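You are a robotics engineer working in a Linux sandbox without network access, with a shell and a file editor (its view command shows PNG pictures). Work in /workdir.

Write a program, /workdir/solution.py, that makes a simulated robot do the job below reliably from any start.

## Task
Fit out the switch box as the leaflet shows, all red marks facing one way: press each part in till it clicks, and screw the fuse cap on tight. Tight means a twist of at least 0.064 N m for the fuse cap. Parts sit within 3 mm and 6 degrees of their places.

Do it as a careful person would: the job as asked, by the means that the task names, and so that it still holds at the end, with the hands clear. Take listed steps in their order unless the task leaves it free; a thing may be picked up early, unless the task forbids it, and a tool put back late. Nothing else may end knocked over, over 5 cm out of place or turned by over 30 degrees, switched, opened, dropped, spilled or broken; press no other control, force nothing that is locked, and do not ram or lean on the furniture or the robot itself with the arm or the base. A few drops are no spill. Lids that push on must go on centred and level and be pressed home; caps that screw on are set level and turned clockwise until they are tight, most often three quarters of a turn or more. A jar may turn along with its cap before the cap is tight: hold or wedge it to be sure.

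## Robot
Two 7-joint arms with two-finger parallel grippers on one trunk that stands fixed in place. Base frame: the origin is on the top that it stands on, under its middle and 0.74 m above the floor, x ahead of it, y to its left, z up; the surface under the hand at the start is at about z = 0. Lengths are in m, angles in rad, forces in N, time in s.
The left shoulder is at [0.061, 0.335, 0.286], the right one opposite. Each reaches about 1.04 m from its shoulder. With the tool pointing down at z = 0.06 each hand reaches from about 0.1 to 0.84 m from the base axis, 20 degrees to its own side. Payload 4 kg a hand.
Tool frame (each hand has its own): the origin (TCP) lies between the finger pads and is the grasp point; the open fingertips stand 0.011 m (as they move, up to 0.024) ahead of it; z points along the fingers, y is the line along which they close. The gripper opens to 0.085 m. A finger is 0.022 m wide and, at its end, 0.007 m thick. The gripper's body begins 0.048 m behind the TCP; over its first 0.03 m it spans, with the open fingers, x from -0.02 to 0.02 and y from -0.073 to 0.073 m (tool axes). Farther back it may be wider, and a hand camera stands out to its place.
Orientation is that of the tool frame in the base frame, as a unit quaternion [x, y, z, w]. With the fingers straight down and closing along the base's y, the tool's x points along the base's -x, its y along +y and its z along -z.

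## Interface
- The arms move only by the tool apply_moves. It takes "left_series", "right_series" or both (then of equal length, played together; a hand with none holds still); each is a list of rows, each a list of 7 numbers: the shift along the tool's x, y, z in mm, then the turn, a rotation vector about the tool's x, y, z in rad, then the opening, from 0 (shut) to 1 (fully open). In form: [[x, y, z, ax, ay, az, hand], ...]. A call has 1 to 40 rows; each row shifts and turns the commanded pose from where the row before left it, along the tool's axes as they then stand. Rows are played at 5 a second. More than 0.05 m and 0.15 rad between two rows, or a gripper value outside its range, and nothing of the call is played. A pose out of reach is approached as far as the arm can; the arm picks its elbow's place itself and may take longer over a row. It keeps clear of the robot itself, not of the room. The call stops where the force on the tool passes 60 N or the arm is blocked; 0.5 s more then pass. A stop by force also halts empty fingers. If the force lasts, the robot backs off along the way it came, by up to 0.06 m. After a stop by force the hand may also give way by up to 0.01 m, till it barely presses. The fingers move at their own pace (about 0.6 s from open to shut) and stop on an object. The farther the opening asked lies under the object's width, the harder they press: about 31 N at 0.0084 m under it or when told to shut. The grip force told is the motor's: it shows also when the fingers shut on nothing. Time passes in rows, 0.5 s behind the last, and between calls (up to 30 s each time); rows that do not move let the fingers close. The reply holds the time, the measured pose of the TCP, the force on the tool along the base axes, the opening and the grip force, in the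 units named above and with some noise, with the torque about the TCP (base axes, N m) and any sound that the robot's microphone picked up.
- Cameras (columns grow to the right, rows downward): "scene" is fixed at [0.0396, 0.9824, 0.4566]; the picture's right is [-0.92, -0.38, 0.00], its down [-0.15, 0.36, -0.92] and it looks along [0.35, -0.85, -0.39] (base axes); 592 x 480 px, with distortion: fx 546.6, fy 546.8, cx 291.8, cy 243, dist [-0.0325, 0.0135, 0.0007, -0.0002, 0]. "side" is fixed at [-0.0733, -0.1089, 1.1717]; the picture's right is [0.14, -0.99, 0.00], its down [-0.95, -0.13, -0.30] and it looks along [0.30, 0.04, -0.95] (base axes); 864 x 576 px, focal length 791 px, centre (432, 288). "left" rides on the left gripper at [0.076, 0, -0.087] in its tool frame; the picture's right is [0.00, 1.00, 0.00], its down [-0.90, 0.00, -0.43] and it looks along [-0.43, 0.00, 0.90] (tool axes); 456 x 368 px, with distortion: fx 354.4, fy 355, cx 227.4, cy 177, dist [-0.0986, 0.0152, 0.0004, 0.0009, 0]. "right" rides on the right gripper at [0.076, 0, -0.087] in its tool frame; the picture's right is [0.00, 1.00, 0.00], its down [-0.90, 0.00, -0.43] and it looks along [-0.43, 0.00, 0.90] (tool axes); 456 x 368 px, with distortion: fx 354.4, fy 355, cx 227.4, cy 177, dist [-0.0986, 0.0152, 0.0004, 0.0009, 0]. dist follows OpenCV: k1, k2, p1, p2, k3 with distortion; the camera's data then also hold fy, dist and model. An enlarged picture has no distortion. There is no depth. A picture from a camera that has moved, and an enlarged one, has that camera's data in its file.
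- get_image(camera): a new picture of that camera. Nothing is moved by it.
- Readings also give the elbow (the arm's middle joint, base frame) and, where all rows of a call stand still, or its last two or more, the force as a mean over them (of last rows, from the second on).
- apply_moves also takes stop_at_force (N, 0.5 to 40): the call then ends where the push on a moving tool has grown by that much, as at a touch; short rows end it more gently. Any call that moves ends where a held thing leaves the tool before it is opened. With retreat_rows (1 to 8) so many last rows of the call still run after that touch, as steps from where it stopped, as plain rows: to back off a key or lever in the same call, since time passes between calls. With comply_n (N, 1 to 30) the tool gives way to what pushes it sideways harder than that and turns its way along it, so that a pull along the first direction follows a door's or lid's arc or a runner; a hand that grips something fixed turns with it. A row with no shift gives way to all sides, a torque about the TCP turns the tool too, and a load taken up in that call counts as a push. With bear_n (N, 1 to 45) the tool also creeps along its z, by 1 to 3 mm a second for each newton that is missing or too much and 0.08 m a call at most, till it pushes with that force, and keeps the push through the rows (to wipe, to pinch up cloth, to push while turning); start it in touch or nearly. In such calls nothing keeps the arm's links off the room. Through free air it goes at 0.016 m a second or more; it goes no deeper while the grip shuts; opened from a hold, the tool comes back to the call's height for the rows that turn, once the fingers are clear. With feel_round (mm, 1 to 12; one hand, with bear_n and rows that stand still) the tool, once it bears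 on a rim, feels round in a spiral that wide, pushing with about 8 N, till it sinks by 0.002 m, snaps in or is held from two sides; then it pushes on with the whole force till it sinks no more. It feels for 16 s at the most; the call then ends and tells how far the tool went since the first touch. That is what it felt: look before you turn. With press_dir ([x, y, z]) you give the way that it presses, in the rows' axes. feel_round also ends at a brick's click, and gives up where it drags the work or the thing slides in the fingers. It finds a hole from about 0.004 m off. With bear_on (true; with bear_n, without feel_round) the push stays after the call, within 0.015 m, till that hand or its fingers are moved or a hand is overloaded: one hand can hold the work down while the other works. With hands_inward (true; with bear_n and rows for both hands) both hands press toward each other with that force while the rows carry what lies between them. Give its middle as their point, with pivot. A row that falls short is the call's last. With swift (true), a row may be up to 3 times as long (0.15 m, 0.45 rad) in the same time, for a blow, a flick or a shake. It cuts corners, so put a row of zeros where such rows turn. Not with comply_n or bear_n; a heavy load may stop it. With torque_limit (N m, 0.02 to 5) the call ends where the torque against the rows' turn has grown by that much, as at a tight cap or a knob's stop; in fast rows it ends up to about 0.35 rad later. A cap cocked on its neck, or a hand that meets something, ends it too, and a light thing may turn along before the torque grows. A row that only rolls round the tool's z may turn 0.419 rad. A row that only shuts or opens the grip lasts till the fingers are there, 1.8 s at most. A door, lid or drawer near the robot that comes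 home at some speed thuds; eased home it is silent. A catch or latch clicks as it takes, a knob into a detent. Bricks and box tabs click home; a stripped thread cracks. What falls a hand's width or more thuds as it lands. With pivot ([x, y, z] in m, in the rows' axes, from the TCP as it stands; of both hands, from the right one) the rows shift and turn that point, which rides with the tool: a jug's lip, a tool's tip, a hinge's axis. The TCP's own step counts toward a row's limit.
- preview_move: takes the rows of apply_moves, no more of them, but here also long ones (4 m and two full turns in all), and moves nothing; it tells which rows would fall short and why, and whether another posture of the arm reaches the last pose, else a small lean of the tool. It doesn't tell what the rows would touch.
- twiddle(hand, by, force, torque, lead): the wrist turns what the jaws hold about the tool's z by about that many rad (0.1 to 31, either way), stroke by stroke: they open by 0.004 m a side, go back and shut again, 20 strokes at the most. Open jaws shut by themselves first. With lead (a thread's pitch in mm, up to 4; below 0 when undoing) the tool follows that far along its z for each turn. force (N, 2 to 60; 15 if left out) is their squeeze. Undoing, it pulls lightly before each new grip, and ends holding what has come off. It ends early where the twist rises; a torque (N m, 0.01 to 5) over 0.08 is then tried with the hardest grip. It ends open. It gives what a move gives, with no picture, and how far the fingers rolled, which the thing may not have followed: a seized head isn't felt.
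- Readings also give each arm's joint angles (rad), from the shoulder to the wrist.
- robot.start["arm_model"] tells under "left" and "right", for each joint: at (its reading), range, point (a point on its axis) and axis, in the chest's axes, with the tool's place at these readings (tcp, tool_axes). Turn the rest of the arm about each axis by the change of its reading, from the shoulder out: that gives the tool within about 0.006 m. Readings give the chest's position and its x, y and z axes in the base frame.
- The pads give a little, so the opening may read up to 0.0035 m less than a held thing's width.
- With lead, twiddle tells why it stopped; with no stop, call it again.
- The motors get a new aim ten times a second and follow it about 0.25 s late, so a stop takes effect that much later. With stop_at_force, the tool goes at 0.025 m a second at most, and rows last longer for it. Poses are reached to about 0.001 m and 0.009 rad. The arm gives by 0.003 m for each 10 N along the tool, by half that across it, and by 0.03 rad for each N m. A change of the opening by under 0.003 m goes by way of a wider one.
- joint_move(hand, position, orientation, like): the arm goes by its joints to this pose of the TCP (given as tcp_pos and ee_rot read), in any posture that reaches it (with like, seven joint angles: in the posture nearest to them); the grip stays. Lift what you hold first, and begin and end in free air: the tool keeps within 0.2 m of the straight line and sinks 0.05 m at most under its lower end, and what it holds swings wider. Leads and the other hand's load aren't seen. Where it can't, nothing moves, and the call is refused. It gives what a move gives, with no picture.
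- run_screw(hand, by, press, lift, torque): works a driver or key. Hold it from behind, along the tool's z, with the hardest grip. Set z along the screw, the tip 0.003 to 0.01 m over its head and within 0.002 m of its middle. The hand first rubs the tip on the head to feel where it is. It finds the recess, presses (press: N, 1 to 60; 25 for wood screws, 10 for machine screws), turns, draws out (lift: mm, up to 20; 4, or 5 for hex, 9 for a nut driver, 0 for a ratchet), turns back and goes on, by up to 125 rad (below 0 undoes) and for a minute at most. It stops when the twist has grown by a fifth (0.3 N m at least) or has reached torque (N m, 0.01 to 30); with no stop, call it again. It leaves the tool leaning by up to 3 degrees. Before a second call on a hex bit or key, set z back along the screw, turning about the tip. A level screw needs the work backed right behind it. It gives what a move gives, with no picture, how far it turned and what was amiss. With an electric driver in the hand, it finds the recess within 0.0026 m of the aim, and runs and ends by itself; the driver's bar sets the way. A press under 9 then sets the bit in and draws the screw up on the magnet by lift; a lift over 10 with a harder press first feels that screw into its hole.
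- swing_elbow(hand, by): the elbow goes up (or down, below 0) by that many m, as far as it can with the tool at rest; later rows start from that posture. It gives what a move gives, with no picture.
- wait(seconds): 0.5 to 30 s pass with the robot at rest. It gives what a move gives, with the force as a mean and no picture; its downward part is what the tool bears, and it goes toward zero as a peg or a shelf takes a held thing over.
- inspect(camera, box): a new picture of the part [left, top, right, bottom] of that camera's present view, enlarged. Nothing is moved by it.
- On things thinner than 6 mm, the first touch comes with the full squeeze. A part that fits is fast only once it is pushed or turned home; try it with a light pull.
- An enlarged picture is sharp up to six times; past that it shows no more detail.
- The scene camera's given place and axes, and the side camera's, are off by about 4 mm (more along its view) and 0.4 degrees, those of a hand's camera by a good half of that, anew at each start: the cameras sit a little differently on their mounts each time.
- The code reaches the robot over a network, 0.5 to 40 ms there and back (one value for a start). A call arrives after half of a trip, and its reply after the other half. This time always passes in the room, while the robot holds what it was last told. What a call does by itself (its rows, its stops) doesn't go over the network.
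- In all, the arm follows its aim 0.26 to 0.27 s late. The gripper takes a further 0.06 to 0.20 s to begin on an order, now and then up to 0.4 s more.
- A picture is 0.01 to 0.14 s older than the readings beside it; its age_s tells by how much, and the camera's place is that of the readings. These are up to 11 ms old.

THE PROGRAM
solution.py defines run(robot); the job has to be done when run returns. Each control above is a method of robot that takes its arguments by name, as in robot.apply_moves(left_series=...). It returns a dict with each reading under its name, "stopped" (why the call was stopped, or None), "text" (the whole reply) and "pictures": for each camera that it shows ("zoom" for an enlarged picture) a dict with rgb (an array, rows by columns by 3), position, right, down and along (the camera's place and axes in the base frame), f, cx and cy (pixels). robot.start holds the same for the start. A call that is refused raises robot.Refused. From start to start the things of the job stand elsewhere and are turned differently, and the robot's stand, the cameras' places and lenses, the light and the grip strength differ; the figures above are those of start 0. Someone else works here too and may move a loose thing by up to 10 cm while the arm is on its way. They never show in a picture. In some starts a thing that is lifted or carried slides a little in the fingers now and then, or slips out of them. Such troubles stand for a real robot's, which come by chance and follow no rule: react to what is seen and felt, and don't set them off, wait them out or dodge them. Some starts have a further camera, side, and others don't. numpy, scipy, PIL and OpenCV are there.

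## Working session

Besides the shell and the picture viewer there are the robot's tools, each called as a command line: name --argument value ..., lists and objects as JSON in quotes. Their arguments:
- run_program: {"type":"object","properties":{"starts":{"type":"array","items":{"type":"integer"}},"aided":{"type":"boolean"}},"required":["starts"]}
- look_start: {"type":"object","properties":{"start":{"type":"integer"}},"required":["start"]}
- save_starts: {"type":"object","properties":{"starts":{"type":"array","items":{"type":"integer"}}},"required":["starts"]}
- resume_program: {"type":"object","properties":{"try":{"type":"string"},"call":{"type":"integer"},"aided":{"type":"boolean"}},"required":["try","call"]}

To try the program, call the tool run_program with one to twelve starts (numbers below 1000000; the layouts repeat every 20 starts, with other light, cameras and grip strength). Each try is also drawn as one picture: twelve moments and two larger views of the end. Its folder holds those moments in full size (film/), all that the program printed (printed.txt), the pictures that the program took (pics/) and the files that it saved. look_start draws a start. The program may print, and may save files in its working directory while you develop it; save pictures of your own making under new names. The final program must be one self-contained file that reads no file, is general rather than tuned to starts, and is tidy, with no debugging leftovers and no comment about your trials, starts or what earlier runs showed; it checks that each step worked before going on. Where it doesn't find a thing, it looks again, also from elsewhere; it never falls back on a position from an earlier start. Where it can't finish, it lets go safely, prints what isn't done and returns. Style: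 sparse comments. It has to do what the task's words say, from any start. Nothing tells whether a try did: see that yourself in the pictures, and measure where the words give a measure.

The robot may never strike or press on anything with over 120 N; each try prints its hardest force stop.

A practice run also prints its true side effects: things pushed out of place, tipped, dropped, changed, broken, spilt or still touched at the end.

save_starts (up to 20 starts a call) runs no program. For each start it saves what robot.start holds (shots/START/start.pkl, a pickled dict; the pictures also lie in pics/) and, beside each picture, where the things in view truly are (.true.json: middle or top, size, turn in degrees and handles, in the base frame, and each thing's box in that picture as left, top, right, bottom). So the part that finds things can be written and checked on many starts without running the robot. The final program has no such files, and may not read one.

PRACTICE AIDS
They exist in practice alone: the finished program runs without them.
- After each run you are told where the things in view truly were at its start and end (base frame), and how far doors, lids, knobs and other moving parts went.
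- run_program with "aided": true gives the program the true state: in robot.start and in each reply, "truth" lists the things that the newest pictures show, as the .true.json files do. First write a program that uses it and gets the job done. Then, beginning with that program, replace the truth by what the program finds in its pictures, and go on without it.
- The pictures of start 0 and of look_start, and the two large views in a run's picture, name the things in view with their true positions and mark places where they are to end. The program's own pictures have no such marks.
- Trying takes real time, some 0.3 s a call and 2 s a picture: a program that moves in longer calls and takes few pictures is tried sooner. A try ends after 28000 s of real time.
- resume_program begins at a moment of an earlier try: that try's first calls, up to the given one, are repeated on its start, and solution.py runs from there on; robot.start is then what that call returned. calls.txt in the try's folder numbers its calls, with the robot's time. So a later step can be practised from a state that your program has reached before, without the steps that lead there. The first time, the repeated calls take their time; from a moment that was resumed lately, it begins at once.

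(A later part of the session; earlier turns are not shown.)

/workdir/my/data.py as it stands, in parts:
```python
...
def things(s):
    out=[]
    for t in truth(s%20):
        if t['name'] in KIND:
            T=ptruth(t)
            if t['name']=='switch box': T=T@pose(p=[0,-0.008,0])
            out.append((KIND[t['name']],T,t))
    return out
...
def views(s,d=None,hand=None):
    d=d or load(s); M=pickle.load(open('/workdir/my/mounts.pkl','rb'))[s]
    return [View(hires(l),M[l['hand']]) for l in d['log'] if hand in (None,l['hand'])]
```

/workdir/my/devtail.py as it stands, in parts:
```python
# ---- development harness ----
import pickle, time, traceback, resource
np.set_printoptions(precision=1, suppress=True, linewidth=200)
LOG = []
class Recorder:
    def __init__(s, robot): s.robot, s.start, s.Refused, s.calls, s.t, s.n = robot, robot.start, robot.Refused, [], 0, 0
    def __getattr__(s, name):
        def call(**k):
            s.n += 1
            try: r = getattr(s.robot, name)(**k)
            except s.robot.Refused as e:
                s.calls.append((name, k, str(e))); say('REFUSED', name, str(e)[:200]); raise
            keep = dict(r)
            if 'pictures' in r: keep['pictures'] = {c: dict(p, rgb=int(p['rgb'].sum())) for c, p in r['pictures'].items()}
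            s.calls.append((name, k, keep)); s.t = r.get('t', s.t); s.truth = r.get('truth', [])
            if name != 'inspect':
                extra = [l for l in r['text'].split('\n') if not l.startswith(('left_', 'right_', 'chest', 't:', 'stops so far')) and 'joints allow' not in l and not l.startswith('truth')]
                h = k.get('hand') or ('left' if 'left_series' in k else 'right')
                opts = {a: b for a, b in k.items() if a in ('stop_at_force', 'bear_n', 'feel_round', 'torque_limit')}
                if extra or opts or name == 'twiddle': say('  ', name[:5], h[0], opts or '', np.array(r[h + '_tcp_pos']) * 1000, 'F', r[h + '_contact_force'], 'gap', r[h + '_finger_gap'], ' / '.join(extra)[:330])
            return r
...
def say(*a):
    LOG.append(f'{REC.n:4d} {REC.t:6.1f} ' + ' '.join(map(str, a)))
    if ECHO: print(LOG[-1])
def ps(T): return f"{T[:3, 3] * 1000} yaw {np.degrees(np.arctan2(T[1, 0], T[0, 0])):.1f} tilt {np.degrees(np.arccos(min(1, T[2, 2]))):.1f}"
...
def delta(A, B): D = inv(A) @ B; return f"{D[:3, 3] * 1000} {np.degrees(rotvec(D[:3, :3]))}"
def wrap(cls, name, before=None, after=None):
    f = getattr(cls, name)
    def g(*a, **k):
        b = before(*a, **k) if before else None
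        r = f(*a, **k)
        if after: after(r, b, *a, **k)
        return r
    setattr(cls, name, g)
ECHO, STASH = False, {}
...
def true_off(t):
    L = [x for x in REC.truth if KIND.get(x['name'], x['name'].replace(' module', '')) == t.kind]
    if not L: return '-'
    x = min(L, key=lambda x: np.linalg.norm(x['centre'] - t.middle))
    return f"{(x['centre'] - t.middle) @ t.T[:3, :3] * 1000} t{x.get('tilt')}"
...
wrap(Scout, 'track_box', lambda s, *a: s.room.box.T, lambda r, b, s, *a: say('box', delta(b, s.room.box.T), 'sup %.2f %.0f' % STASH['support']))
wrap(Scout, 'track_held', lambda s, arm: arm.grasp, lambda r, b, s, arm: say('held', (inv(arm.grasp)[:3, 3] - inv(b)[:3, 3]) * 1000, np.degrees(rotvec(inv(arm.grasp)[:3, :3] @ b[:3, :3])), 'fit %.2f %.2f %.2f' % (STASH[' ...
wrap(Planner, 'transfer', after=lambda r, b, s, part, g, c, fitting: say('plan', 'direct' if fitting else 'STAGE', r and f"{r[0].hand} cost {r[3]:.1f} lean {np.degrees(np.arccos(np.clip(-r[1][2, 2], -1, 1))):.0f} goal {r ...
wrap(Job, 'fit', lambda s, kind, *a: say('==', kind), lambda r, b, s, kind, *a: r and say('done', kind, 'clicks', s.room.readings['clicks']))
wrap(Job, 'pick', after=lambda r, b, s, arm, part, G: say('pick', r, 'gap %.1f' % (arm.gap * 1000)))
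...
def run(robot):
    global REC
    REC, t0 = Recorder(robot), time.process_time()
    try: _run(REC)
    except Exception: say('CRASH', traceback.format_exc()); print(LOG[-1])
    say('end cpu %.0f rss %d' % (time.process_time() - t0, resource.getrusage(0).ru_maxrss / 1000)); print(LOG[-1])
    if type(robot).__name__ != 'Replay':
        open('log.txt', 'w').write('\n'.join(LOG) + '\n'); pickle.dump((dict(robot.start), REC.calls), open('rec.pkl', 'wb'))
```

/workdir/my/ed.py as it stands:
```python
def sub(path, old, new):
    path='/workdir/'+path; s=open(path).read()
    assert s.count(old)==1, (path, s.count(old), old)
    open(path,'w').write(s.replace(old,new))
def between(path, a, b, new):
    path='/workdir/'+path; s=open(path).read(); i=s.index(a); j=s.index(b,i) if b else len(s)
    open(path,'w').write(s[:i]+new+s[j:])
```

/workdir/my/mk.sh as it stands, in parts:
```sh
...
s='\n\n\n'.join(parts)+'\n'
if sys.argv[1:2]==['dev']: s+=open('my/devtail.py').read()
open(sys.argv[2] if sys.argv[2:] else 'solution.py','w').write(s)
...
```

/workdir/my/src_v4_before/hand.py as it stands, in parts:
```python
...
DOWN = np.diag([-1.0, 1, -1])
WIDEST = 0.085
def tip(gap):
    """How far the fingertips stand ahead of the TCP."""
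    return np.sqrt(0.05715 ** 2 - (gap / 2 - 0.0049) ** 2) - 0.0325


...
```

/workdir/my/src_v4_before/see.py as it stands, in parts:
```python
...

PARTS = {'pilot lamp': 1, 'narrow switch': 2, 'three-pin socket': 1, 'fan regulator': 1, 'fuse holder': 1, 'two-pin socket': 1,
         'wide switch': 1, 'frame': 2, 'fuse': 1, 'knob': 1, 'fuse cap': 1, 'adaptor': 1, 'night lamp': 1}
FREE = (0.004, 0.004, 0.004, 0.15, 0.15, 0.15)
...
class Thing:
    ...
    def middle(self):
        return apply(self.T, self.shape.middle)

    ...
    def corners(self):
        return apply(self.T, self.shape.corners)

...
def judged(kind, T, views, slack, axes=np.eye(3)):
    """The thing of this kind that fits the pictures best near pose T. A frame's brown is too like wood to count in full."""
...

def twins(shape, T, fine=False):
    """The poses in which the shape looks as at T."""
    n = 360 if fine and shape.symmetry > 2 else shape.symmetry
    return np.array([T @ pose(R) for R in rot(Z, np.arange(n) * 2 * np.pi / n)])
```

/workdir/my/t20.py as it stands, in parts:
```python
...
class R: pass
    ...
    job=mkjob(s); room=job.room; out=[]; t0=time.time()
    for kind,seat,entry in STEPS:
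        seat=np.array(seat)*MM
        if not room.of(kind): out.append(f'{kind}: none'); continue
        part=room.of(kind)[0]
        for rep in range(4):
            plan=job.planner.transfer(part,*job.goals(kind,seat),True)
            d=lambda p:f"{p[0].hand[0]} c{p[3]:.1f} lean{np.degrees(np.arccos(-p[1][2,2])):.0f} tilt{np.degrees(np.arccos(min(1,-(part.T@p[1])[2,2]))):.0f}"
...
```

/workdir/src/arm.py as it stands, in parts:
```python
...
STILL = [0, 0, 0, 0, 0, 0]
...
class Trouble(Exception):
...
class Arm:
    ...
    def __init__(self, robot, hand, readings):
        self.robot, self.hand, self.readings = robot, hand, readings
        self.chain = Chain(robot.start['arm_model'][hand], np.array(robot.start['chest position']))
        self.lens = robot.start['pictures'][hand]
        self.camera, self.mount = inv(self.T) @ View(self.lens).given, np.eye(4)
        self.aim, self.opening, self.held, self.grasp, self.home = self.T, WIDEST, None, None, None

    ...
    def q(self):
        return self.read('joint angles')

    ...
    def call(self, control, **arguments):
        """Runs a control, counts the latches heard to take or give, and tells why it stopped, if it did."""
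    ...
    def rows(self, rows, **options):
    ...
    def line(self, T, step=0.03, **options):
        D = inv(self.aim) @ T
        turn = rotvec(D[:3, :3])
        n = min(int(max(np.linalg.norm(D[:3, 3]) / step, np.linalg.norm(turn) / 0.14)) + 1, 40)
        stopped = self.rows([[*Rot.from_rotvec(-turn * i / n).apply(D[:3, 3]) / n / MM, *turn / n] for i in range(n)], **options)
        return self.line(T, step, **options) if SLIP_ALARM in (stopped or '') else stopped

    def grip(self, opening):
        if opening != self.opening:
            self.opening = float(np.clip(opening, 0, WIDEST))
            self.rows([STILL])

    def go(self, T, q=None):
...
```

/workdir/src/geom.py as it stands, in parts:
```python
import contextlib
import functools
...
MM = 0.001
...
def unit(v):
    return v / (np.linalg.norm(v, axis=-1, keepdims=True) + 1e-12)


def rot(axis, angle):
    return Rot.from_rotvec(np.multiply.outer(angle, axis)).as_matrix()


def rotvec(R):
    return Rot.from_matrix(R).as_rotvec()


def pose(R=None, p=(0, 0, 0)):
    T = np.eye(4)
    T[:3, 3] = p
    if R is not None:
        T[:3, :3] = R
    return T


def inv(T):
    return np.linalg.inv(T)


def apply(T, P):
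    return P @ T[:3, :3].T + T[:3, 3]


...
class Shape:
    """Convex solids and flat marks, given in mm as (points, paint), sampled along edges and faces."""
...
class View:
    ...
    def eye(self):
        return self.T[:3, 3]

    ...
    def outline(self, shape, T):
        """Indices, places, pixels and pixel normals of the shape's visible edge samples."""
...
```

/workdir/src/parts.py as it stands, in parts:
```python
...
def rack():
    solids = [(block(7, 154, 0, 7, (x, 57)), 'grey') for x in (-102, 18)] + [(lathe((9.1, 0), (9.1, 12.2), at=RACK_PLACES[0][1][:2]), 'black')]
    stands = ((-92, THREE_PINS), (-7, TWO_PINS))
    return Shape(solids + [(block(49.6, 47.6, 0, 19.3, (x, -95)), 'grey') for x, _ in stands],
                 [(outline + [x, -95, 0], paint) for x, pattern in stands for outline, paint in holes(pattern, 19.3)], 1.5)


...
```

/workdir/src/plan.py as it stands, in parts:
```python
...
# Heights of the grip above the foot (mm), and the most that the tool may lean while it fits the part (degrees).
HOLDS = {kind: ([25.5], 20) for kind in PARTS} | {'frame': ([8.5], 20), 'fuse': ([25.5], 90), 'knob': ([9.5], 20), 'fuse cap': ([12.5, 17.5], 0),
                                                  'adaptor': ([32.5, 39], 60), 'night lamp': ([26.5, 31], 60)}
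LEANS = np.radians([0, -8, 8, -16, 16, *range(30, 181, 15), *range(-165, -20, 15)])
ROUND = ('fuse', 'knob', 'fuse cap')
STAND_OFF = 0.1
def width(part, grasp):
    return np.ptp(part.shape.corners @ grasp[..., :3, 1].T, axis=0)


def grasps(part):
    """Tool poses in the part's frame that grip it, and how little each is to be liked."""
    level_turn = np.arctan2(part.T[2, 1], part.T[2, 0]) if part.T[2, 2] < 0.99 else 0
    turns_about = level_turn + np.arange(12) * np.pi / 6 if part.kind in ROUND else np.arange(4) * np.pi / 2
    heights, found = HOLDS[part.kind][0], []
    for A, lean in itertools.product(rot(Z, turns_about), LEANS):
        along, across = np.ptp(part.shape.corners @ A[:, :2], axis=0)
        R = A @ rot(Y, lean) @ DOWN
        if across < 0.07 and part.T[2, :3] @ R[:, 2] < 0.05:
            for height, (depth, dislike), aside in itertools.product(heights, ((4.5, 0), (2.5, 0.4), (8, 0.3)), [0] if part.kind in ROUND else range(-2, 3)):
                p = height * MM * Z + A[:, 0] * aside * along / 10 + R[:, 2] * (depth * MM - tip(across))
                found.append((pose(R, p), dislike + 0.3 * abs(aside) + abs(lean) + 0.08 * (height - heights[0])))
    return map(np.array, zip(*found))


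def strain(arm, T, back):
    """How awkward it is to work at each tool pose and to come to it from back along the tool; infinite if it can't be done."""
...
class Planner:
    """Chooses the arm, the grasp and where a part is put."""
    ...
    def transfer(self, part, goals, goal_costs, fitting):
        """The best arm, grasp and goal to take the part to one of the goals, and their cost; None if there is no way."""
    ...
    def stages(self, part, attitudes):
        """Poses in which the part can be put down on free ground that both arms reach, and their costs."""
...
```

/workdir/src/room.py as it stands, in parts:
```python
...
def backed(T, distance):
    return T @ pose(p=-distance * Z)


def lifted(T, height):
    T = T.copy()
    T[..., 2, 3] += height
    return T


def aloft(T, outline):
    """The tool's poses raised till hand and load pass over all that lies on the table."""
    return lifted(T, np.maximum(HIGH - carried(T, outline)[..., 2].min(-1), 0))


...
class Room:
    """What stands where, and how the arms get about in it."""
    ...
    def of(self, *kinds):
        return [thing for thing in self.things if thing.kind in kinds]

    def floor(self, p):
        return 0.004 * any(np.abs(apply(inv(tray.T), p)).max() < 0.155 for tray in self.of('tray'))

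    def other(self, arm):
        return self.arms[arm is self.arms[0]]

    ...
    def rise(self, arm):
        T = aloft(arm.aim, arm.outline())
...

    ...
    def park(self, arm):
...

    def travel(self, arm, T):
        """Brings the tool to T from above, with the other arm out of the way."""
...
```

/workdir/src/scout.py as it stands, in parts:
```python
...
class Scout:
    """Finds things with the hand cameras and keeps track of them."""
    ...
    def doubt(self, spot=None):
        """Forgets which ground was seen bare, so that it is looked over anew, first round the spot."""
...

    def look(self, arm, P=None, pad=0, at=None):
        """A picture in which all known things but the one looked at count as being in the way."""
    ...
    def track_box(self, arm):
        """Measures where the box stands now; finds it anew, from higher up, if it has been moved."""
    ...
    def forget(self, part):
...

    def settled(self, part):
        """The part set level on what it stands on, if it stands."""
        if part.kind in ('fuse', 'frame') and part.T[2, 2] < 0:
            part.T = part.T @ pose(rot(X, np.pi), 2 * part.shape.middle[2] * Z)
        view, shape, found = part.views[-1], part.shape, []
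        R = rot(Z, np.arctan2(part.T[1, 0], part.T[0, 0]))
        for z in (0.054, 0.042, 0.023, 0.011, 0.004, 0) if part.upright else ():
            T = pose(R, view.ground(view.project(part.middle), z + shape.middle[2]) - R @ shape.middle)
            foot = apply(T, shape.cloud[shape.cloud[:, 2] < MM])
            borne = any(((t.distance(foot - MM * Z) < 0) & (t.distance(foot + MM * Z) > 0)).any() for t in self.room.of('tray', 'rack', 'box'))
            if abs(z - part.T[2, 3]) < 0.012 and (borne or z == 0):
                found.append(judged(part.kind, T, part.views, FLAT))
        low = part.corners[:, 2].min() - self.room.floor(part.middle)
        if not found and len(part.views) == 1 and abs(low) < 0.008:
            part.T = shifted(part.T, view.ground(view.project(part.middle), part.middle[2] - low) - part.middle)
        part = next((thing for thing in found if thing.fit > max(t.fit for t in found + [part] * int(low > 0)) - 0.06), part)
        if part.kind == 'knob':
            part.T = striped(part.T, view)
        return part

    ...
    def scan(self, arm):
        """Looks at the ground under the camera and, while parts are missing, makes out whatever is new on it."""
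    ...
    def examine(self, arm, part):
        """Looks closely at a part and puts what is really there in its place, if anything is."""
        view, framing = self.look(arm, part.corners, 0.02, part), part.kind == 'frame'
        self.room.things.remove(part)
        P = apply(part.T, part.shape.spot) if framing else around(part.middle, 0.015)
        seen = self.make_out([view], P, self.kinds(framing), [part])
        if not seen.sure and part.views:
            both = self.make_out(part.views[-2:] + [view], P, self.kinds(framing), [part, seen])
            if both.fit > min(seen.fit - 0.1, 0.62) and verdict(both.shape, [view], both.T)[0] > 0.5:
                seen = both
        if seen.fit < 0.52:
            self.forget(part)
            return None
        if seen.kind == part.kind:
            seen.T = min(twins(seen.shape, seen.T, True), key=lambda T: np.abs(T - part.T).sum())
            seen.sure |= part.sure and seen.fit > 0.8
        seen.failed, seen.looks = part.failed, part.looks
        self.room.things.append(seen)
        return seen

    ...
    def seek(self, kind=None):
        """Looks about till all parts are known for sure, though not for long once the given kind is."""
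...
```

```bash
cd /workdir/my && python3 - <<'E'
from ed import *
S='src/scout.py'
sub(S,'''        if part.kind in ('fuse', 'frame') and part.T[2, 2] < 0:
            part.T = part.T @ pose(rot(X, np.pi), 2 * part.shape.middle[2] * Z)
        view, shape, found = part.views[-1], part.shape, []
''','''        view, shape, floor, found = part.views[-1], part.shape, self.room.floor(part.middle), []
        if part.kind in ('fuse', 'frame') and part.T[:3, 2] @ (2 * Z - unit(part.middle)) < 0:
            part.T = overturned(shape, part.T)
''')
sub(S,"(borne or z == 0)","(borne or z == floor)")
sub(S,"- self.room.floor(part.middle)\n","- floor\n")
sub(S,'''            seen.T = min(twins(seen.shape, seen.T, True), key=lambda T: np.abs(T - part.T).sum())
''','''            if seen.kind == 'fuse' and seen.T[:3, 2] @ part.T[:3, 2] < 0:
                seen.T = overturned(seen.shape, seen.T)
            seen.T = min(twins(seen.shape, seen.T, True), key=lambda T: np.abs(T - part.T).sum())
''')
sub('src/see.py','def twins(','''def overturned(shape, T):
    return T @ pose(rot(X, np.pi), 2 * shape.middle[2] * Z)


def twins(''')
P='src/plan.py'
sub(P,'''    heights, found = HOLDS[part.kind][0], []
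''','''    heights, bites, found = HOLDS[part.kind][0], BITES + CORNER_BITES * (part.kind == 'fuse'), []
''')
sub(P,'''            for height, (depth, dislike), aside in itertools.product(heights, ((4.5, 0), (2.5, 0.4), (8, 0.3)), [0] if part.kind in ROUND else range(-2, 3)):
                p = height * MM * Z + A[:, 0] * aside * along / 10 + R[:, 2] * (depth * MM - tip(across))
''','''            for height, (depth, shift, dislike), aside in itertools.product(heights, bites, [0] if part.kind in ROUND else range(-2, 3)):
                p = height * MM * Z + A[:, 0] * aside * along / 10 + R @ [shift * MM, 0, depth * MM - tip(across)]
''')
sub(P,"ROUND = (","""# How far the fingertips reach past the point gripped, how far aside on the pads it lies (mm), and how little that is liked.
BITES, CORNER_BITES = [(4.5, 0, 0), (2.5, 0, 0.4), (8, 0, 0.3)], [(1.5, -9.5, 1), (1.5, 9.5, 1)]
ROUND = (""")
A='src/arm.py'
sub(A,'''    def grip(self, opening):''','''    def bear(self, force, rows=6, **options):
        """Pushes straight down, giving way sideways unless other options are given."""
        self.rows([STILL] * rows, bear_n=force, press_dir=(-self.T[2, :3]).tolist(), **options or {'comply_n': 1})

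    def grip(self, opening):''')
sub(A,"self.aim, self.opening, self.held, self.grasp, self.home = self.T, WIDEST, None, None, None","self.aim, self.opening, self.home = self.T, WIDEST, None\n        self.held = self.grasp = self.origin = None")
sub('src/geom.py','import contextlib','import collections\nimport contextlib')
E
cat > /workdir/src/job.py <<'E'
from scout import *

# The leaflet's steps: kind, place of its foot in the box's frame, and height of the foot where it first touches (mm).
Step = collections.namedtuple('Step', 'kind seat entry')
BACK_ROW = ('pilot lamp', 'narrow switch', 'three-pin socket', 'fan regulator')
FRONT_ROW = ('fuse holder', 'narrow switch', 'two-pin socket', 'wide switch')
STEPS = [Step(kind, (x, y, 24), 42) for y, row in zip(SLOT_Y, (BACK_ROW, FRONT_ROW)) for x, kind in zip(SLOT_X, row)]
STEPS += [Step('frame', (0, y, 42), 54) for y in SLOT_Y]
STEPS += [Step('fuse', (SLOT_X[0], SLOT_Y[1], 36), 60), Step('knob', (SLOT_X[3], SLOT_Y[0], 54), 65),
          Step('fuse cap', (SLOT_X[0], SLOT_Y[1], 58), 68),
          Step('adaptor', (SLOT_X[2], SLOT_Y[0], 38.5), 54), Step('night lamp', (SLOT_X[2], SLOT_Y[1], 38), 54)]
# Opening of the fingers, and height above the foot, at which the fingertips press a part home (mm).
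PRESS = {kind: (37, 30) for kind in PARTS} | {'frame': (50, 10), 'fuse': (0, 31.7), 'knob': (0, 16.5), 'adaptor': (10, 48), 'night lamp': (0, 61)}
SILENT = ('fuse', 'fuse cap')
# Parts that would unlatch their module if they were pulled out again.
RIDERS = ('knob', 'adaptor', 'night lamp')
CAP_TWIST, CAP_TRAVEL = 0.12, 3.5
ATTEMPTS = 20


class Job:
    def __init__(self, robot):
        self.room = Room(robot)
        self.scout, self.planner = Scout(self.room), Planner(self.room)
        self.todo, self.fitted = list(STEPS), []

    def place(self, step):
        return self.room.box.T @ pose(p=np.multiply(step.seat, MM))

    def goals(self, step):
        """Poses in which the part may be let go at its seat, and their costs. The fuse may fall the last bit."""
        goals = twins(SHAPES[step.kind], self.place(step))
        if step.kind == 'fuse':
            return np.r_[lifted(goals, 0.005), lifted(goals, 0.011)], np.repeat([0, 0.5], len(goals))
        return goals, np.zeros(len(goals))

    def pick(self, arm, part, grasp):
        """Takes the part up, unless a closer look shows that it is not as thought."""
        room, planned = self.room, part.T @ grasp
        part.failed.append((arm, planned))
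        room.rise(arm)
        arm.grip(WIDEST)
        room.travel(arm, backed(planned, STAND_OFF))
        seen = self.scout.examine(arm, part)
        self.scout.scan(arm)
        if seen not in room.things or not seen.sure:
            return False
        if seen.kind != part.kind or np.abs(seen.T - part.T)[:3].max(0) @ [1, 0, 1, 15] > 0.25:
            part.failed.pop()
            return False
        T, across = seen.T @ grasp, width(seen, grasp)
        opening, space = self.planner.opening(seen, grasp)
        if space < -0.0005:
            return False
        arm.grip(opening)
        arm.go(backed(T, 0.045))
        arm.line(T, 0.005, stop_at_force=5)
        if np.linalg.norm(arm.T[:3, 3] - T[:3, 3]) > 0.003:
            arm.line(backed(T, 0.06))
            raise Trouble(f'the fingers did not get round the {part.kind}')
        arm.grip(across - 0.01)
        off = inv(arm.T) @ T
        arm.held, arm.origin, arm.grasp = seen, seen.T, grasp @ inv(pose(rot(Y, rotvec(off[:3, :3])[1]), off[:3, 3] * (X + Z)))
        room.things.remove(seen)
        if arm.gap > across + 0.002 or not arm.holding:
            self.let_go(arm, opening)
            self.scout.forget(seen)
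            raise Trouble(f'the {part.kind} was not in the grip')
        room.rise(arm)
        return True

    def let_go(self, arm, opening):
        arm.held = None
        arm.grip(opening)
        arm.line(backed(arm.aim, 0.05), 0.015)
        self.room.rise(arm)

    def put_down(self, arm, goal):
        part = arm.held
        self.room.travel(arm, lifted(goal, 0.026) @ arm.grasp)
        arm.line(lifted(goal, -0.004) @ arm.grasp, 0.0013, stop_at_force=2.5)
        if part.T[2, 3] > goal[2, 3] + 0.009:
            arm.bear(8, feel_round=3)
        part.views = []
        self.room.things.append(part)
        self.let_go(arm, arm.span + 0.008)

    def recover(self):
        """Frees both hands, putting back what they hold."""
        for arm in self.room.arms:
            if arm.held and not arm.holding:
                self.scout.forget(arm.held)
                arm.held = None
            self.room.rise(arm)
            if arm.held:
                self.put_down(arm, arm.origin)

    def staging(self, part):
        """A plan to put the part down on free ground: upright if that can be done, else on its side."""
        for attitudes in (np.eye(3)[None], rot(np.array([X, -X, Y, -Y]), np.pi / 2)):
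            plan = self.planner.transfer(part, *self.planner.stages(part, attitudes), False)
            if plan:
                return plan

    def choose(self, kind):
        """The best known part of the kind; of the frames, the one that lies first on the rack."""
        first = [rack.T @ [*np.multiply(RACK_PLACES[1][1], MM), 1] for rack in self.room.of('rack') if kind == 'frame']
        self.scout.seek(kind)
        if not self.room.of(kind):
            raise Trouble(f'no {kind} was found')
        return max(self.room.of(kind), key=lambda part: part.fit + part.sure - 0.1 * len(part.failed)
                   + 0.4 * any(np.linalg.norm(part.T[:, 3] - at) < 0.04 for at in first))

    def fetch(self, step):
        """Takes up a part so that it can be fitted, and gives the arm; or else brings it a step nearer to that."""
        part = self.choose(step.kind)
        plan = self.planner.transfer(part, *self.goals(step), True)
        detour = None if plan and (plan[3] < 3 or part.kind == 'fuse') else self.staging(part)
        if plan and (not detour or plan[3] < detour[3] + 1.5):
            return plan[0] if self.pick(plan[0], part, plan[1]) else None
        for thing in sorted(self.room.of(*PARTS), key=lambda thing: np.linalg.norm(thing.middle - part.middle)):
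            if thing is not part and thing.sure and np.linalg.norm(thing.middle - part.middle) < thing.shape.radius + 0.08:
                detour = detour or self.staging(thing)
            if detour:
                arm, grasp, goal, _ = detour
                if self.pick(arm, thing, grasp):
                    self.put_down(arm, goal)
                return None
        self.scout.forget(part)
        raise Trouble(f'no way to grip the {part.kind}')

    def line_up(self, arm, step):
        """Brings the held part to just over its seat, going by the newest pictures of the box; gives its goal."""
        room = self.room
        for _ in range(5):
            goal = self.planner.goal(arm, *self.goals(step))
            if goal is None:
                raise Trouble(f'the {step.kind} cannot be fitted as it is held')
            place = inv(room.box.T) @ goal
            room.travel(arm, aloft(goal @ arm.grasp, arm.outline()))
            for height in (13, 7):
                if not self.scout.track_box(arm):
                    break
                goal = room.box.T @ place
                if self.planner.goal(arm, goal[None], np.zeros(1)) is None:
                    break
                arm.go(lifted(goal, (step.entry + height) * MM - goal[2, 3]) @ arm.grasp)
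            else:
                return goal
        raise Trouble(f'the {step.kind} could not be lined up')

    def push_in(self, arm, goal, entry):
        """Lowers the held part and presses it home; tells whether it got there, and whether it clicked."""
        part, clicks = arm.held, self.room.clicks

        def state():
            clicked = self.room.clicks > clicks
            return part.T[2, 3] - goal[2, 3] < 0.004 + 0.0025 * clicked, clicked

        arm.line(lifted(goal, (entry + 0.0015 - goal[2, 3]) * (part.kind != 'fuse')) @ arm.grasp, 0.0013, stop_at_force=3)
        if part.kind != 'fuse':
            arm.bear(6, 10)
        if part.T[2, 3] > entry - 0.003:
            arm.bear(8, feel_round=3)
        for force in () if part.kind in SILENT else (12, 18, 25):
            if part.T[2, 3] < entry - 0.003 and not all(state()):
                arm.bear(force)
        return state()

    def screw(self, arm):
        """Turns the cap on; tells whether it got tight. One that jams early sits cocked, and is undone."""
        axis, span, start = apply(inv(arm.grasp), arm.held.shape.middle), arm.span, arm.q[6]
        free_turn = arm.chain.range[6, 1] - 0.15 - start * arm.chain.sign[6]
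        if free_turn > 0.2:
            arm.rows([[0, 0, 0, 0, 0, 0.2]] * min(int(free_turn / 0.2), 20), bear_n=4, pivot=axis.tolist(), torque_limit=0.15)
        turned, centred = abs(arm.q[6] - start), pose(arm.T[:3, :3], apply(arm.T, axis * (X + Y)))
        arm.held = None
        arm.grip(span + 0.008)
        arm.go(centred)
        for _ in range(4):
            stopped = arm.call('twiddle', hand=arm.hand, by=6.3, force=15, torque=CAP_TWIST, lead=2)
            turned += abs(arm.readings['fingers rolled'])
            if stopped:
                break
        if turned < np.pi:
            arm.call('twiddle', hand=arm.hand, by=-turned - 1, force=30, lead=-2)
        arm.aim, arm.opening = arm.T, arm.gap
        self.let_go(arm, span + 0.011)
        return 'torque' in (stopped or '') and turned > np.pi

    def press(self, step):
        """Presses a fitted part home with the fingertips, on its rim or its top."""
        room, (gap, height), turn = self.room, np.multiply(PRESS[step.kind], MM), 0
        if step.kind == 'three-pin socket' and any(other.kind == 'adaptor' for other in self.fitted):
            gap, turn = 0.0425, np.pi / 2
        G = np.array([pose(rot(Z, turn + k * np.pi) @ rot(Y, lean) @ DOWN) @ pose(p=-tip(gap) * Z) for k in (0, 1) for lean in (0, 0.2, -0.2)])
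        G = lifted(G, height + 0.011 * np.abs(G[:, 2, 0]))
        costs = [strain(arm, self.place(step) @ G, 0.05) + (arm is not room.active) * 0.1 for arm in room.arms]
        k, i = np.unravel_index(np.argmin(costs), np.shape(costs))
        arm, clicks = room.arms[k], room.clicks
        arm.grip(gap)
        for _ in range(3):
            room.travel(arm, aloft(self.place(step) @ G[i], arm.outline()))
            if self.scout.track_box(arm):
                T = self.place(step) @ G[i]
                arm.go(lifted(T, 0.022))
                arm.line(lifted(T, -0.002), 0.0015, stop_at_force=4)
                for force in (4,) if step.kind == 'fuse' else (8, 16, 26):
                    if room.clicks <= clicks:
                        arm.bear(force)
                return room.rise(arm)

    def latch(self):
        """Presses parts home, the newest and those near it first, till every one has been heard to click."""
        newest, latching = self.fitted[-1], [step for step in self.fitted if step.kind not in SILENT]
        for step in sorted(latching, key=lambda step: np.linalg.norm(np.subtract(step.seat, newest.seat) * [1, 1, 0.1])):
            if self.room.clicks < len(latching):
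                self.press(step)
        if self.room.clicks < len(latching):
            print(f'A click was not heard at the {newest.kind}, though all parts were pressed home.')
        self.room.readings['clicks'] = len(latching)

    def seated(self, arm, step, clicked):
        """Checks by eye that the part sits at its seat; if it does, it counts as a piece of the box from now on."""
        box, shape, seat = self.room.box, SHAPES[step.kind], step.seat - CAP_TRAVEL * Z * (step.kind == 'fuse cap')
        T = box.T @ pose(p=seat * MM)
        view = self.scout.look(arm, apply(T, shape.corners), 0.01)
        if judged(step.kind, T, [view], (0.001, 0.001, 0.002, 0.01, 0.01, 0.02)).fit < (0.35 if clicked else 0.5):
            return False
        solids, marks = ([(points + seat, paint) for points, paint in pieces] for pieces in (shape.solids, shape.marks))
        box.shape = Shape(box.shape.solids + solids, box.shape.marks + marks, 2)
        return True

    def fit(self):
        """Fits the next part. A frame that doesn't click on one row is tried on the other."""
        kind = self.todo[0].kind
        arm = self.fetch(self.todo[0])
        if not arm:
            return False
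        steps = [step for step in self.todo if step.kind == kind] if kind == 'frame' else self.todo[:1]
        for step, last in zip(itertools.cycle(steps), (False, False, True)):
            home, clicked = self.push_in(arm, self.line_up(arm, step), step.entry * MM)
            if home and (clicked or last or kind in SILENT + RIDERS):
                break
            self.room.rise(arm)
        else:
            raise Trouble(f'the {kind} did not go in')
        if kind == 'fuse cap':
            fast = self.screw(arm)
        else:
            if kind != 'fuse':
                arm.bear(3, 4)
            fast = True
            self.let_go(arm, arm.span + 0.007)
        if not (fast and self.seated(arm, step, clicked)):
            self.scout.doubt(self.place(step)[:3, 3])
            raise Trouble(f'the {kind} does not sit as it should')
        self.todo.remove(step)
        self.fitted.append(step)
        self.scout.wanted[kind] -= 1
        return True

    def persist(self, action, *arguments):
        """Tries an action till it no longer runs into trouble or asks to be done again."""
        for _ in range(ATTEMPTS):
            try:
                self.recover()
                if action(*arguments) is not False:
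                    return
            except (Trouble, ArithmeticError, LookupError, ValueError, cv2.error) as trouble:
                print(f'Trying again: {trouble}.')
        raise Trouble('too many tries')

    def work(self):
        self.persist(self.scout.survey)
        self.persist(self.scout.seek)
        while self.todo:
            self.persist(self.fit)
            if self.fitted[-1].kind == 'fuse':
                self.persist(self.press, self.fitted[-1])
            self.persist(self.latch)

    def finish(self):
        """Leaves the hands empty and clear; a part that can't be put back is set down where it is."""
        with contextlib.suppress(Trouble):
            self.recover()
        for arm in self.room.arms:
            if arm.holding:
                arm.line(lifted(arm.T, -arm.held.corners[:, 2].min()), 0.005, stop_at_force=3)
                self.let_go(arm, arm.span + 0.008)
        for arm in self.room.arms:
            self.room.park(arm)


def run(robot):
    job = Job(robot)
    for stage in (job.work, job.finish):
        try:
            stage()
        except Trouble as trouble:
            print(f'Stopped: {trouble}.')
    print(f'Not done: {", ".join(step.kind for step in job.todo)}.' if job.todo else 'The switch box is fitted out.')
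E
cd /workdir/my && python3 - <<'E'
from ed import *
D='my/devtail.py'
between(D,"wrap(Scout, 'track_held'","wrap(Planner","")
between(D,"wrap(Job, 'fit'","_init = ","""wrap(Job, 'fit', lambda s: say('==', s.todo[0].kind), lambda r, b, s: r and say('done', s.fitted[-1].kind, s.fitted[-1].seat, 'clicks', s.room.readings['clicks']))
wrap(Job, 'pick', after=lambda r, b, s, arm, part, G: say('pick', r, 'gap %.1f' % (arm.gap * 1000)))
wrap(Job, 'put_down', lambda s, arm, goal: say('PUT', arm.held.kind, ps(goal)))
wrap(Job, 'push_in', lambda s, arm, goal, e: say('over', delta(goal, arm.held.T), 'true', true_off(arm.held)), lambda r, b, s, arm, goal, e: say('in', *map(bool, r), delta(goal, arm.held.T)))
wrap(Job, 'seated', after=lambda r, b, s, arm, step, c: say('seated', r, delta(s.place(step), STASH['judged'][-1].T), 'fit %.2f' % STASH['judged'][-1].fit))
wrap(Job, 'press', lambda s, step: say('PRESS', step.kind))
_print = print
def print(*a):
    _print(*a)
    if sys.exc_info()[0] not in (None, Trouble): say('CRASH', traceback.format_exc())
class TimeUp(BaseException): pass
LIMIT = 2000
""")
sub(D,"import pickle,","import sys, os, pickle,")
sub(D,"            s.n += 1\n","            s.n += 1\n            if s.t > LIMIT: raise TimeUp\n")
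sub(D,"    except Exception: say('CRASH', traceback.format_exc()); print(LOG[-1])","    except (Exception, TimeUp): say('CRASH', traceback.format_exc()); _print(LOG[-1])")
sub(D,"s.truth = r.get('truth', [])","s.truth = r.get('truth', []) if name == 'inspect' else s.truth")
sub(D,"robot.Refused, [], 0, 0","robot.Refused, [], 0, 0; s.truth = []")
sub(D,"rss %d' % (time.process_time() - t0, resource.getrusage(0).ru_maxrss / 1000))","rss %d %s' % (time.process_time() - t0, resource.getrusage(0).ru_maxrss / 1000, os.getcwd()))")
sub('my/t20.py',"""    for kind,seat,entry in STEPS:
        seat=np.array(seat)*MM
""","""    for step in STEPS:
        kind,seat=step.kind,np.array(step.seat)*MM
""")
sub('my/t20.py',"job.goals(kind,seat)","job.goals(step)")
E
cd /workdir && my/mk.sh dev && python3 -c "import solution" && python3 -m pyflakes solution.py 2>&1 | head; cd my; export OMP_NUM_THREADS=1 OPENBLAS_NUM_THREADS=1; timeout 300 python3 t20.py 22 35 2>&1 | tail -20
```

```text
python3.13: No module named pyflakes
2 12 s homes [[0.24, 0.52], [0.26, -0.5]] 
    narrow switch [0.04 0.24] STAGE r c1.7 lean16 tilt16 [0.14 0.06]
    narrow switch: r c0.1 lean0 tilt0
15 20 s homes [[0.29, 0.45], [0.26, -0.5]] 
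    side
    narrow switch [0.56 0.24] STAGE l c5.1 lean120 tilt36 [0.36 0.2 ]
    narrow switch [0.36 0.22] STAGE l c3.3 lean45 tilt45 [ 0.18 -0.08]
    narrow switch: l c0.1 lean0 tilt0
    two-pin socket [0.18 0.41] STAGE l c2.1 lean30 tilt30 [0.36 0.24]
    two-pin socket: l c0.1 lean0 tilt0
```

run_program --starts '[50,51,52,53,54,55,56,57,58,59]' --aided true

```text
start 50: the simulator could not run this start; take another

start 51: the simulator could not run this start; take another

start 52: the simulator could not run this start; take another

start 53: the simulator could not run this start; take another

start 54: the simulator could not run this start; take another

start 55: the simulator could not run this start; take another

start 56: the simulator could not run this start; take another

start 57: the simulator could not run this start; take another

start 58: the simulator could not run this start; take another

start 59: the simulator could not run this start; take another
```

```bash
cd /workdir && ls -t runs | head -12; ls runs/026* 2>/dev/null | head; df -h . /tmp | tail -2; free -m; ps aux --sort=-%mem | head -5 | cut -c1-150
```

```text
025_start43
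024_start43
022_start40
023_start43
022_start42
022_start43
022_start47
022_start45
022_start44
022_start49
022_start41
022_start46
/dev/vda        252G  1.7G   80G   3% /
/dev/vda        252G  1.7G   80G   3% /
               total        used        free      shared  buff/cache   available
Mem:            3984         286        3640          13         276        3698
Swap:              0           0           0
USER       PID %CPU %MEM    VSZ   RSS TTY      STAT START   TIME COMMAND
root         1  0.2  0.3  66268 13800 ?        S<Ll 12:18   0:08 /process_api --firecracker-init --addr 0.0.0.0:2024 --max-ws-buffer-size 32768 --bloc
agent      878  0.0  0.1   5876  4912 ?        Ss   12:19   0:00 bash /dev/fd/3
agent     1718  0.0  0.1   7112  4228 ?        R    13:23   0:00 ps aux --sort=-%mem
```

run_program --starts '[60]' --aided true

```text
start 60: the program ran to its end; ended at 2003 s after 1210 calls; force stops 0; side effects: none; picture: runs/027_start60/film.png
truly, at the start (base frame, m): cartridge fuse middle [0.272, -0.378, 0.02], turned -89.0 degrees; switch box middle [0.361, -0.03, 0.021], turned -92.0 degrees; pilot lamp module middle [0.623, 0.242, 0.017], turned 92.0 degrees; narrow switch module middle [0.43, 0.408, 0.021], turned 12.0 degrees; three-pin socket module middle [0.4, 0.334, 0.019], turned 92.0 degrees; fan regulator module middle [0.306, 0.366, 0.025], turned -153.0 degrees; fuse holder module middle [0.491, 0.362, 0.022], turned -151.0 degrees; narrow switch module middle [0.257, 0.23, 0.021], turned -179.0 degrees; two-pin socket module middle [0.307, 0.522, 0.015], turned -49.0 degrees; wide switch module middle [0.196, -0.036, 0.017], turned -30.0 degrees; trim frame middle [0.38, -0.271, 0.016], turned -89.0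 degrees; trim frame middle [0.465, -0.27, 0.016], turned -89.0 degrees; regulator knob middle [0.425, -0.543, 0.009], turned 38.0 degrees; fuse cap middle [0.298, -0.438, 0.014], turned -72.0 degrees; three-pin adaptor middle [0.153, 0.09, 0.024], turned -30.0 degrees; plug-in night lamp middle [0.224, -0.288, 0.026], turned -93.0 degrees
truly, at the end (base frame, m): cartridge fuse middle [0.272, -0.378, 0.02], turned -89.0 degrees; switch box middle [0.361, -0.03, 0.021], turned -92.0 degrees; pilot lamp module middle [0.397, 0.031, 0.041], turned -91.0 degrees; narrow switch module middle [0.397, 0.006, 0.041], turned -92.0 degrees; three-pin socket module middle [0.395, -0.031, 0.039], turned -92.0 degrees; fan regulator module middle [0.393, -0.081, 0.045], turned -92.0 degrees; fuse holder module middle [0.314, 0.034, 0.042], turned 88.0 degrees; narrow switch module middle [0.313, 0.009, 0.041], turned -92.0 degrees; two-pin socket module middle [0.308, -0.03, 0.057], turned -97.0 degrees; wide switch module middle [0.177, -0.049, 0.017], turned 24.0 degrees; trim frame middle [0.38, -0.271, 0.016], turned -89.0 degrees; trim frame middle [0.465, -0.27, 0.016], turned -89.0 degrees; regulator knob middle [0.425, -0.543, 0.009], turned 38.0 degrees; fuse cap middle [0.298, -0.438, 0.014], turned -72.0 degrees; three-pin adaptor middle [0.153, 0.09, 0.024], turned -30.0 degrees; plug-in night lamp middle [0.224, -0.288, 0.026], turned -93.0 degrees
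Trying again: the two-pin socket slipped out of the fingers.
Trying again: no two-pin socket was found.
Trying again: no way to grip the two-pin socket.
Trying again: no way to grip the two-pin socket.
Trying again: no two-pin socket was found.
Trying again: the two-pin socket slipped out of the fingers.
Trying again: no two-pin socket was found.
1211 2002.9 CRASH Traceback (most recent call last):
  File "solution.py", line 1873, in run
    try: _run(REC)
         ~~~~^^^^^
  File "solution.py", line 1789, in run
    stage()
    ~~~~~^^
  File "solution.py", line 1768, in work
    self.persist(self.fit)
    ~~~~~~~~~~~~^^^^^^^^^^
  File "solution.py", line 1758, in persist
    if action(*arguments) is not False:
       ~~~~~~^^^^^^^^^^^^
  File "solution.py", line 1828, in g
    r = f(*a, **k)
  File "solution.py", line 1727, in fit
    arm = self.fetch(self.todo[0])
  File "solution.py", line 1606, in fetch
    part = self.choose(step.kind)
  File "solution.py", line 1598, in choose
    self.scout.seek(kind)
    ~~~~~~~~~~~~~~~^^^^^^
  File "solution.py", line 1828, in g
    r = f(*a, **k)
  File "solution.py", line 1490, in seek
    self.look_on()
    ~~~~~~~~~~~~^^
  File "solution.py", line 1469, in look_on
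    self.examine(arm, part)
    ~~~~~~~~~~~~^^^^^^^^^^^
  File "solution.py", line 1828, in g
    r = f(*a, **k)
  File "solution.py", line 1430, in examine
    view, framing = self.look(arm, part.corners, 0.02, part), part.kind == 'frame'
                    ~~~~~~~~~^^^^^^^^^^^^^^^^^^^^^^^^^^^^^^^
  File "solution.py", line 1228, in look
    view = arm.picture(P, pad)
  File "solution.py", line 909, in picture
    return View(self.robot.inspect(camera=self.hand, box=[int(v) for v in (*low, *high)])['pictures']['zoom'], self.mount)
                ~~~~~~~~~~~~~~~~~~^^^^^^^^^^^^^^^^^^^^^^^^^^^^^^^^^^^^^^^^^^^^^^^^^^^^^^^
  File "solution.py", line 1804, in call
    if s.t > LIMIT: raise TimeUp
                    ^^^^^^^^^^^^
<run_path>.TimeUp

1211 2002.9 end cpu 545 rss 396 /workdir/runs/027_start60
```

```bash
cd /workdir; grep -n -E "== |TROUBLE|done|DOUBT|STAGE|PUT|^.{12}in |over|heard" runs/027_start60/log.txt | cut -c1-170 | head -90
```

```text
107: 138  306.3 == pilot lamp
115: 154  345.7 over [-0.4  0.2 25.3] [-0. -0. -0.] true [0.9 0.1 6.6] t0
119: 158  353.3    apply l {'bear_n': 18} [396.9  28.4  66.3] F [-1.4, 1.5, 18.1] gap 0.0452 heard: snap
120: 158  353.3 in True True [0.6 0.3 0.3] [0.  0.2 0. ]
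123: 163  358.1 done pilot lamp (-62.5, 42, 24) clicks 1
124: 163  358.1 == narrow switch
132: 177  376.6 over [-0.4 -0.  25. ] [ 0.1  0.2 -0.1] true [ 0.7 -0.1  4.3] t0
136: 181  384.2    apply l {'bear_n': 18} [396.6   6.1  68.9] F [-0.3, -0.2, 16.0] gap 0.0451 heard: snap
137: 181  384.2 in True True [0.7 0.5 2.3] [ 0.1 -0.3 -0.1]
140: 186  388.8 done narrow switch (-37.5, 42, 24) clicks 2
141: 186  388.8 == three-pin socket
149: 200  415.9 over [ 0.3 -0.1 25.7] [ 0.  -0.2 -0.1] true [-0.2  0.3  5.6] t0
151: 202  420.0    apply l {'bear_n': 6} [394.9 -31.5  67.1] F [-0.6, -1.2, 4.1] gap 0.0452 heard: snap
152: 202  420.0 in True True [0.9 0.1 0.2] [ 0.  -0.2 -0.1]
155: 207  424.4 done three-pin socket (0, 42, 24) clicks 3
156: 207  424.4 == fan regulator
164: 221  447.3 over [-0.  -0.3 25.5] [ 0.1 -0.2 -0.1] true [-0.2  0.2  5.2] t0
167: 224  453.1    apply l {'bear_n': 12} [393.4 -80.5  67.4] F [0.4, -0.1, 11.4] gap 0.0446 heard: snap
168: 224  453.1 in True True [-0.6 -0.7  0.5] [ 0.1 -0.  -0.1]
171: 229  457.7 done fan regulator (50, 42, 24) clicks 4
172: 229  457.7 == fuse holder
180: 243  480.3 over [ 0.1  0.1 25. ] [-0.1 -0.1  0.2] true [ 0.1 -0.1  3.1] t0
184: 247  487.9    apply l {'bear_n': 18} [313.6  34.1  69.2] F [-1.1, 1.9, 16.6] gap 0.0446 heard: snap
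185: 247  487.9 in True True [0.5 0.8 2.9] [ 0.2 -0.3  0. ]
188: 252  492.7 done fuse holder (-62.5, -42, 24) clicks 5
189: 252  492.7 == narrow switch
198: 267  523.2 over [ 0.   0.5 25.1] [0.1 0.1 0.3] true [-0.  -0.2  5.9] t0
202: 271  530.8    apply r {'bear_n': 18} [313.1   9.   66.4] F [-1.2, -1.2, 15.9] gap 0.0453 heard: snap
203: 271  530.8 in True True [ 1.1  0.4 -0.1] [ 0.1  0.1 -0. ]
206: 276  535.6 done narrow switch (-37.5, -42, 24) clicks 6
207: 276  535.6 == two-pin socket
214: 287  560.1 TROUBLE the two-pin socket slipped out of the fingers
215: 287  560.1 DOUBT [314.9 -24.7 139.6]
216: 287  560.1 == two-pin socket
360: 456  819.5 TROUBLE no two-pin socket was found
361: 456  819.5 == two-pin socket
396: 501  901.5 TROUBLE no place to look from
412: 512  912.9 plan STAGE None
413: 512  912.9 plan STAGE None
414: 512  912.9 DOUBT [ 672.  -654.5   31.6]
415: 512  912.9 TROUBLE no way to grip the two-pin socket
416: 512  912.9 == two-pin socket
599: 702 1178.3 plan STAGE None
600: 702 1178.3 plan STAGE None
601: 702 1178.3 TROUBLE no way to grip the two-pin socket
602: 702 1178.3 == two-pin socket
728: 862 1462.1 TROUBLE no two-pin socket was found
729: 862 1462.1 == two-pin socket
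793: 922 1555.4 TROUBLE the two-pin socket slipped out of the fingers
794: 922 1555.4 DOUBT [195.4 -35.4 141.1]
795: 922 1555.4 == two-pin socket
907:1080 1802.8 TROUBLE no two-pin socket was found
908:1080 1802.8 == two-pin socket
1079:    view, framing = self.look(arm, part.corners, 0.02, part), part.kind == 'frame'
```

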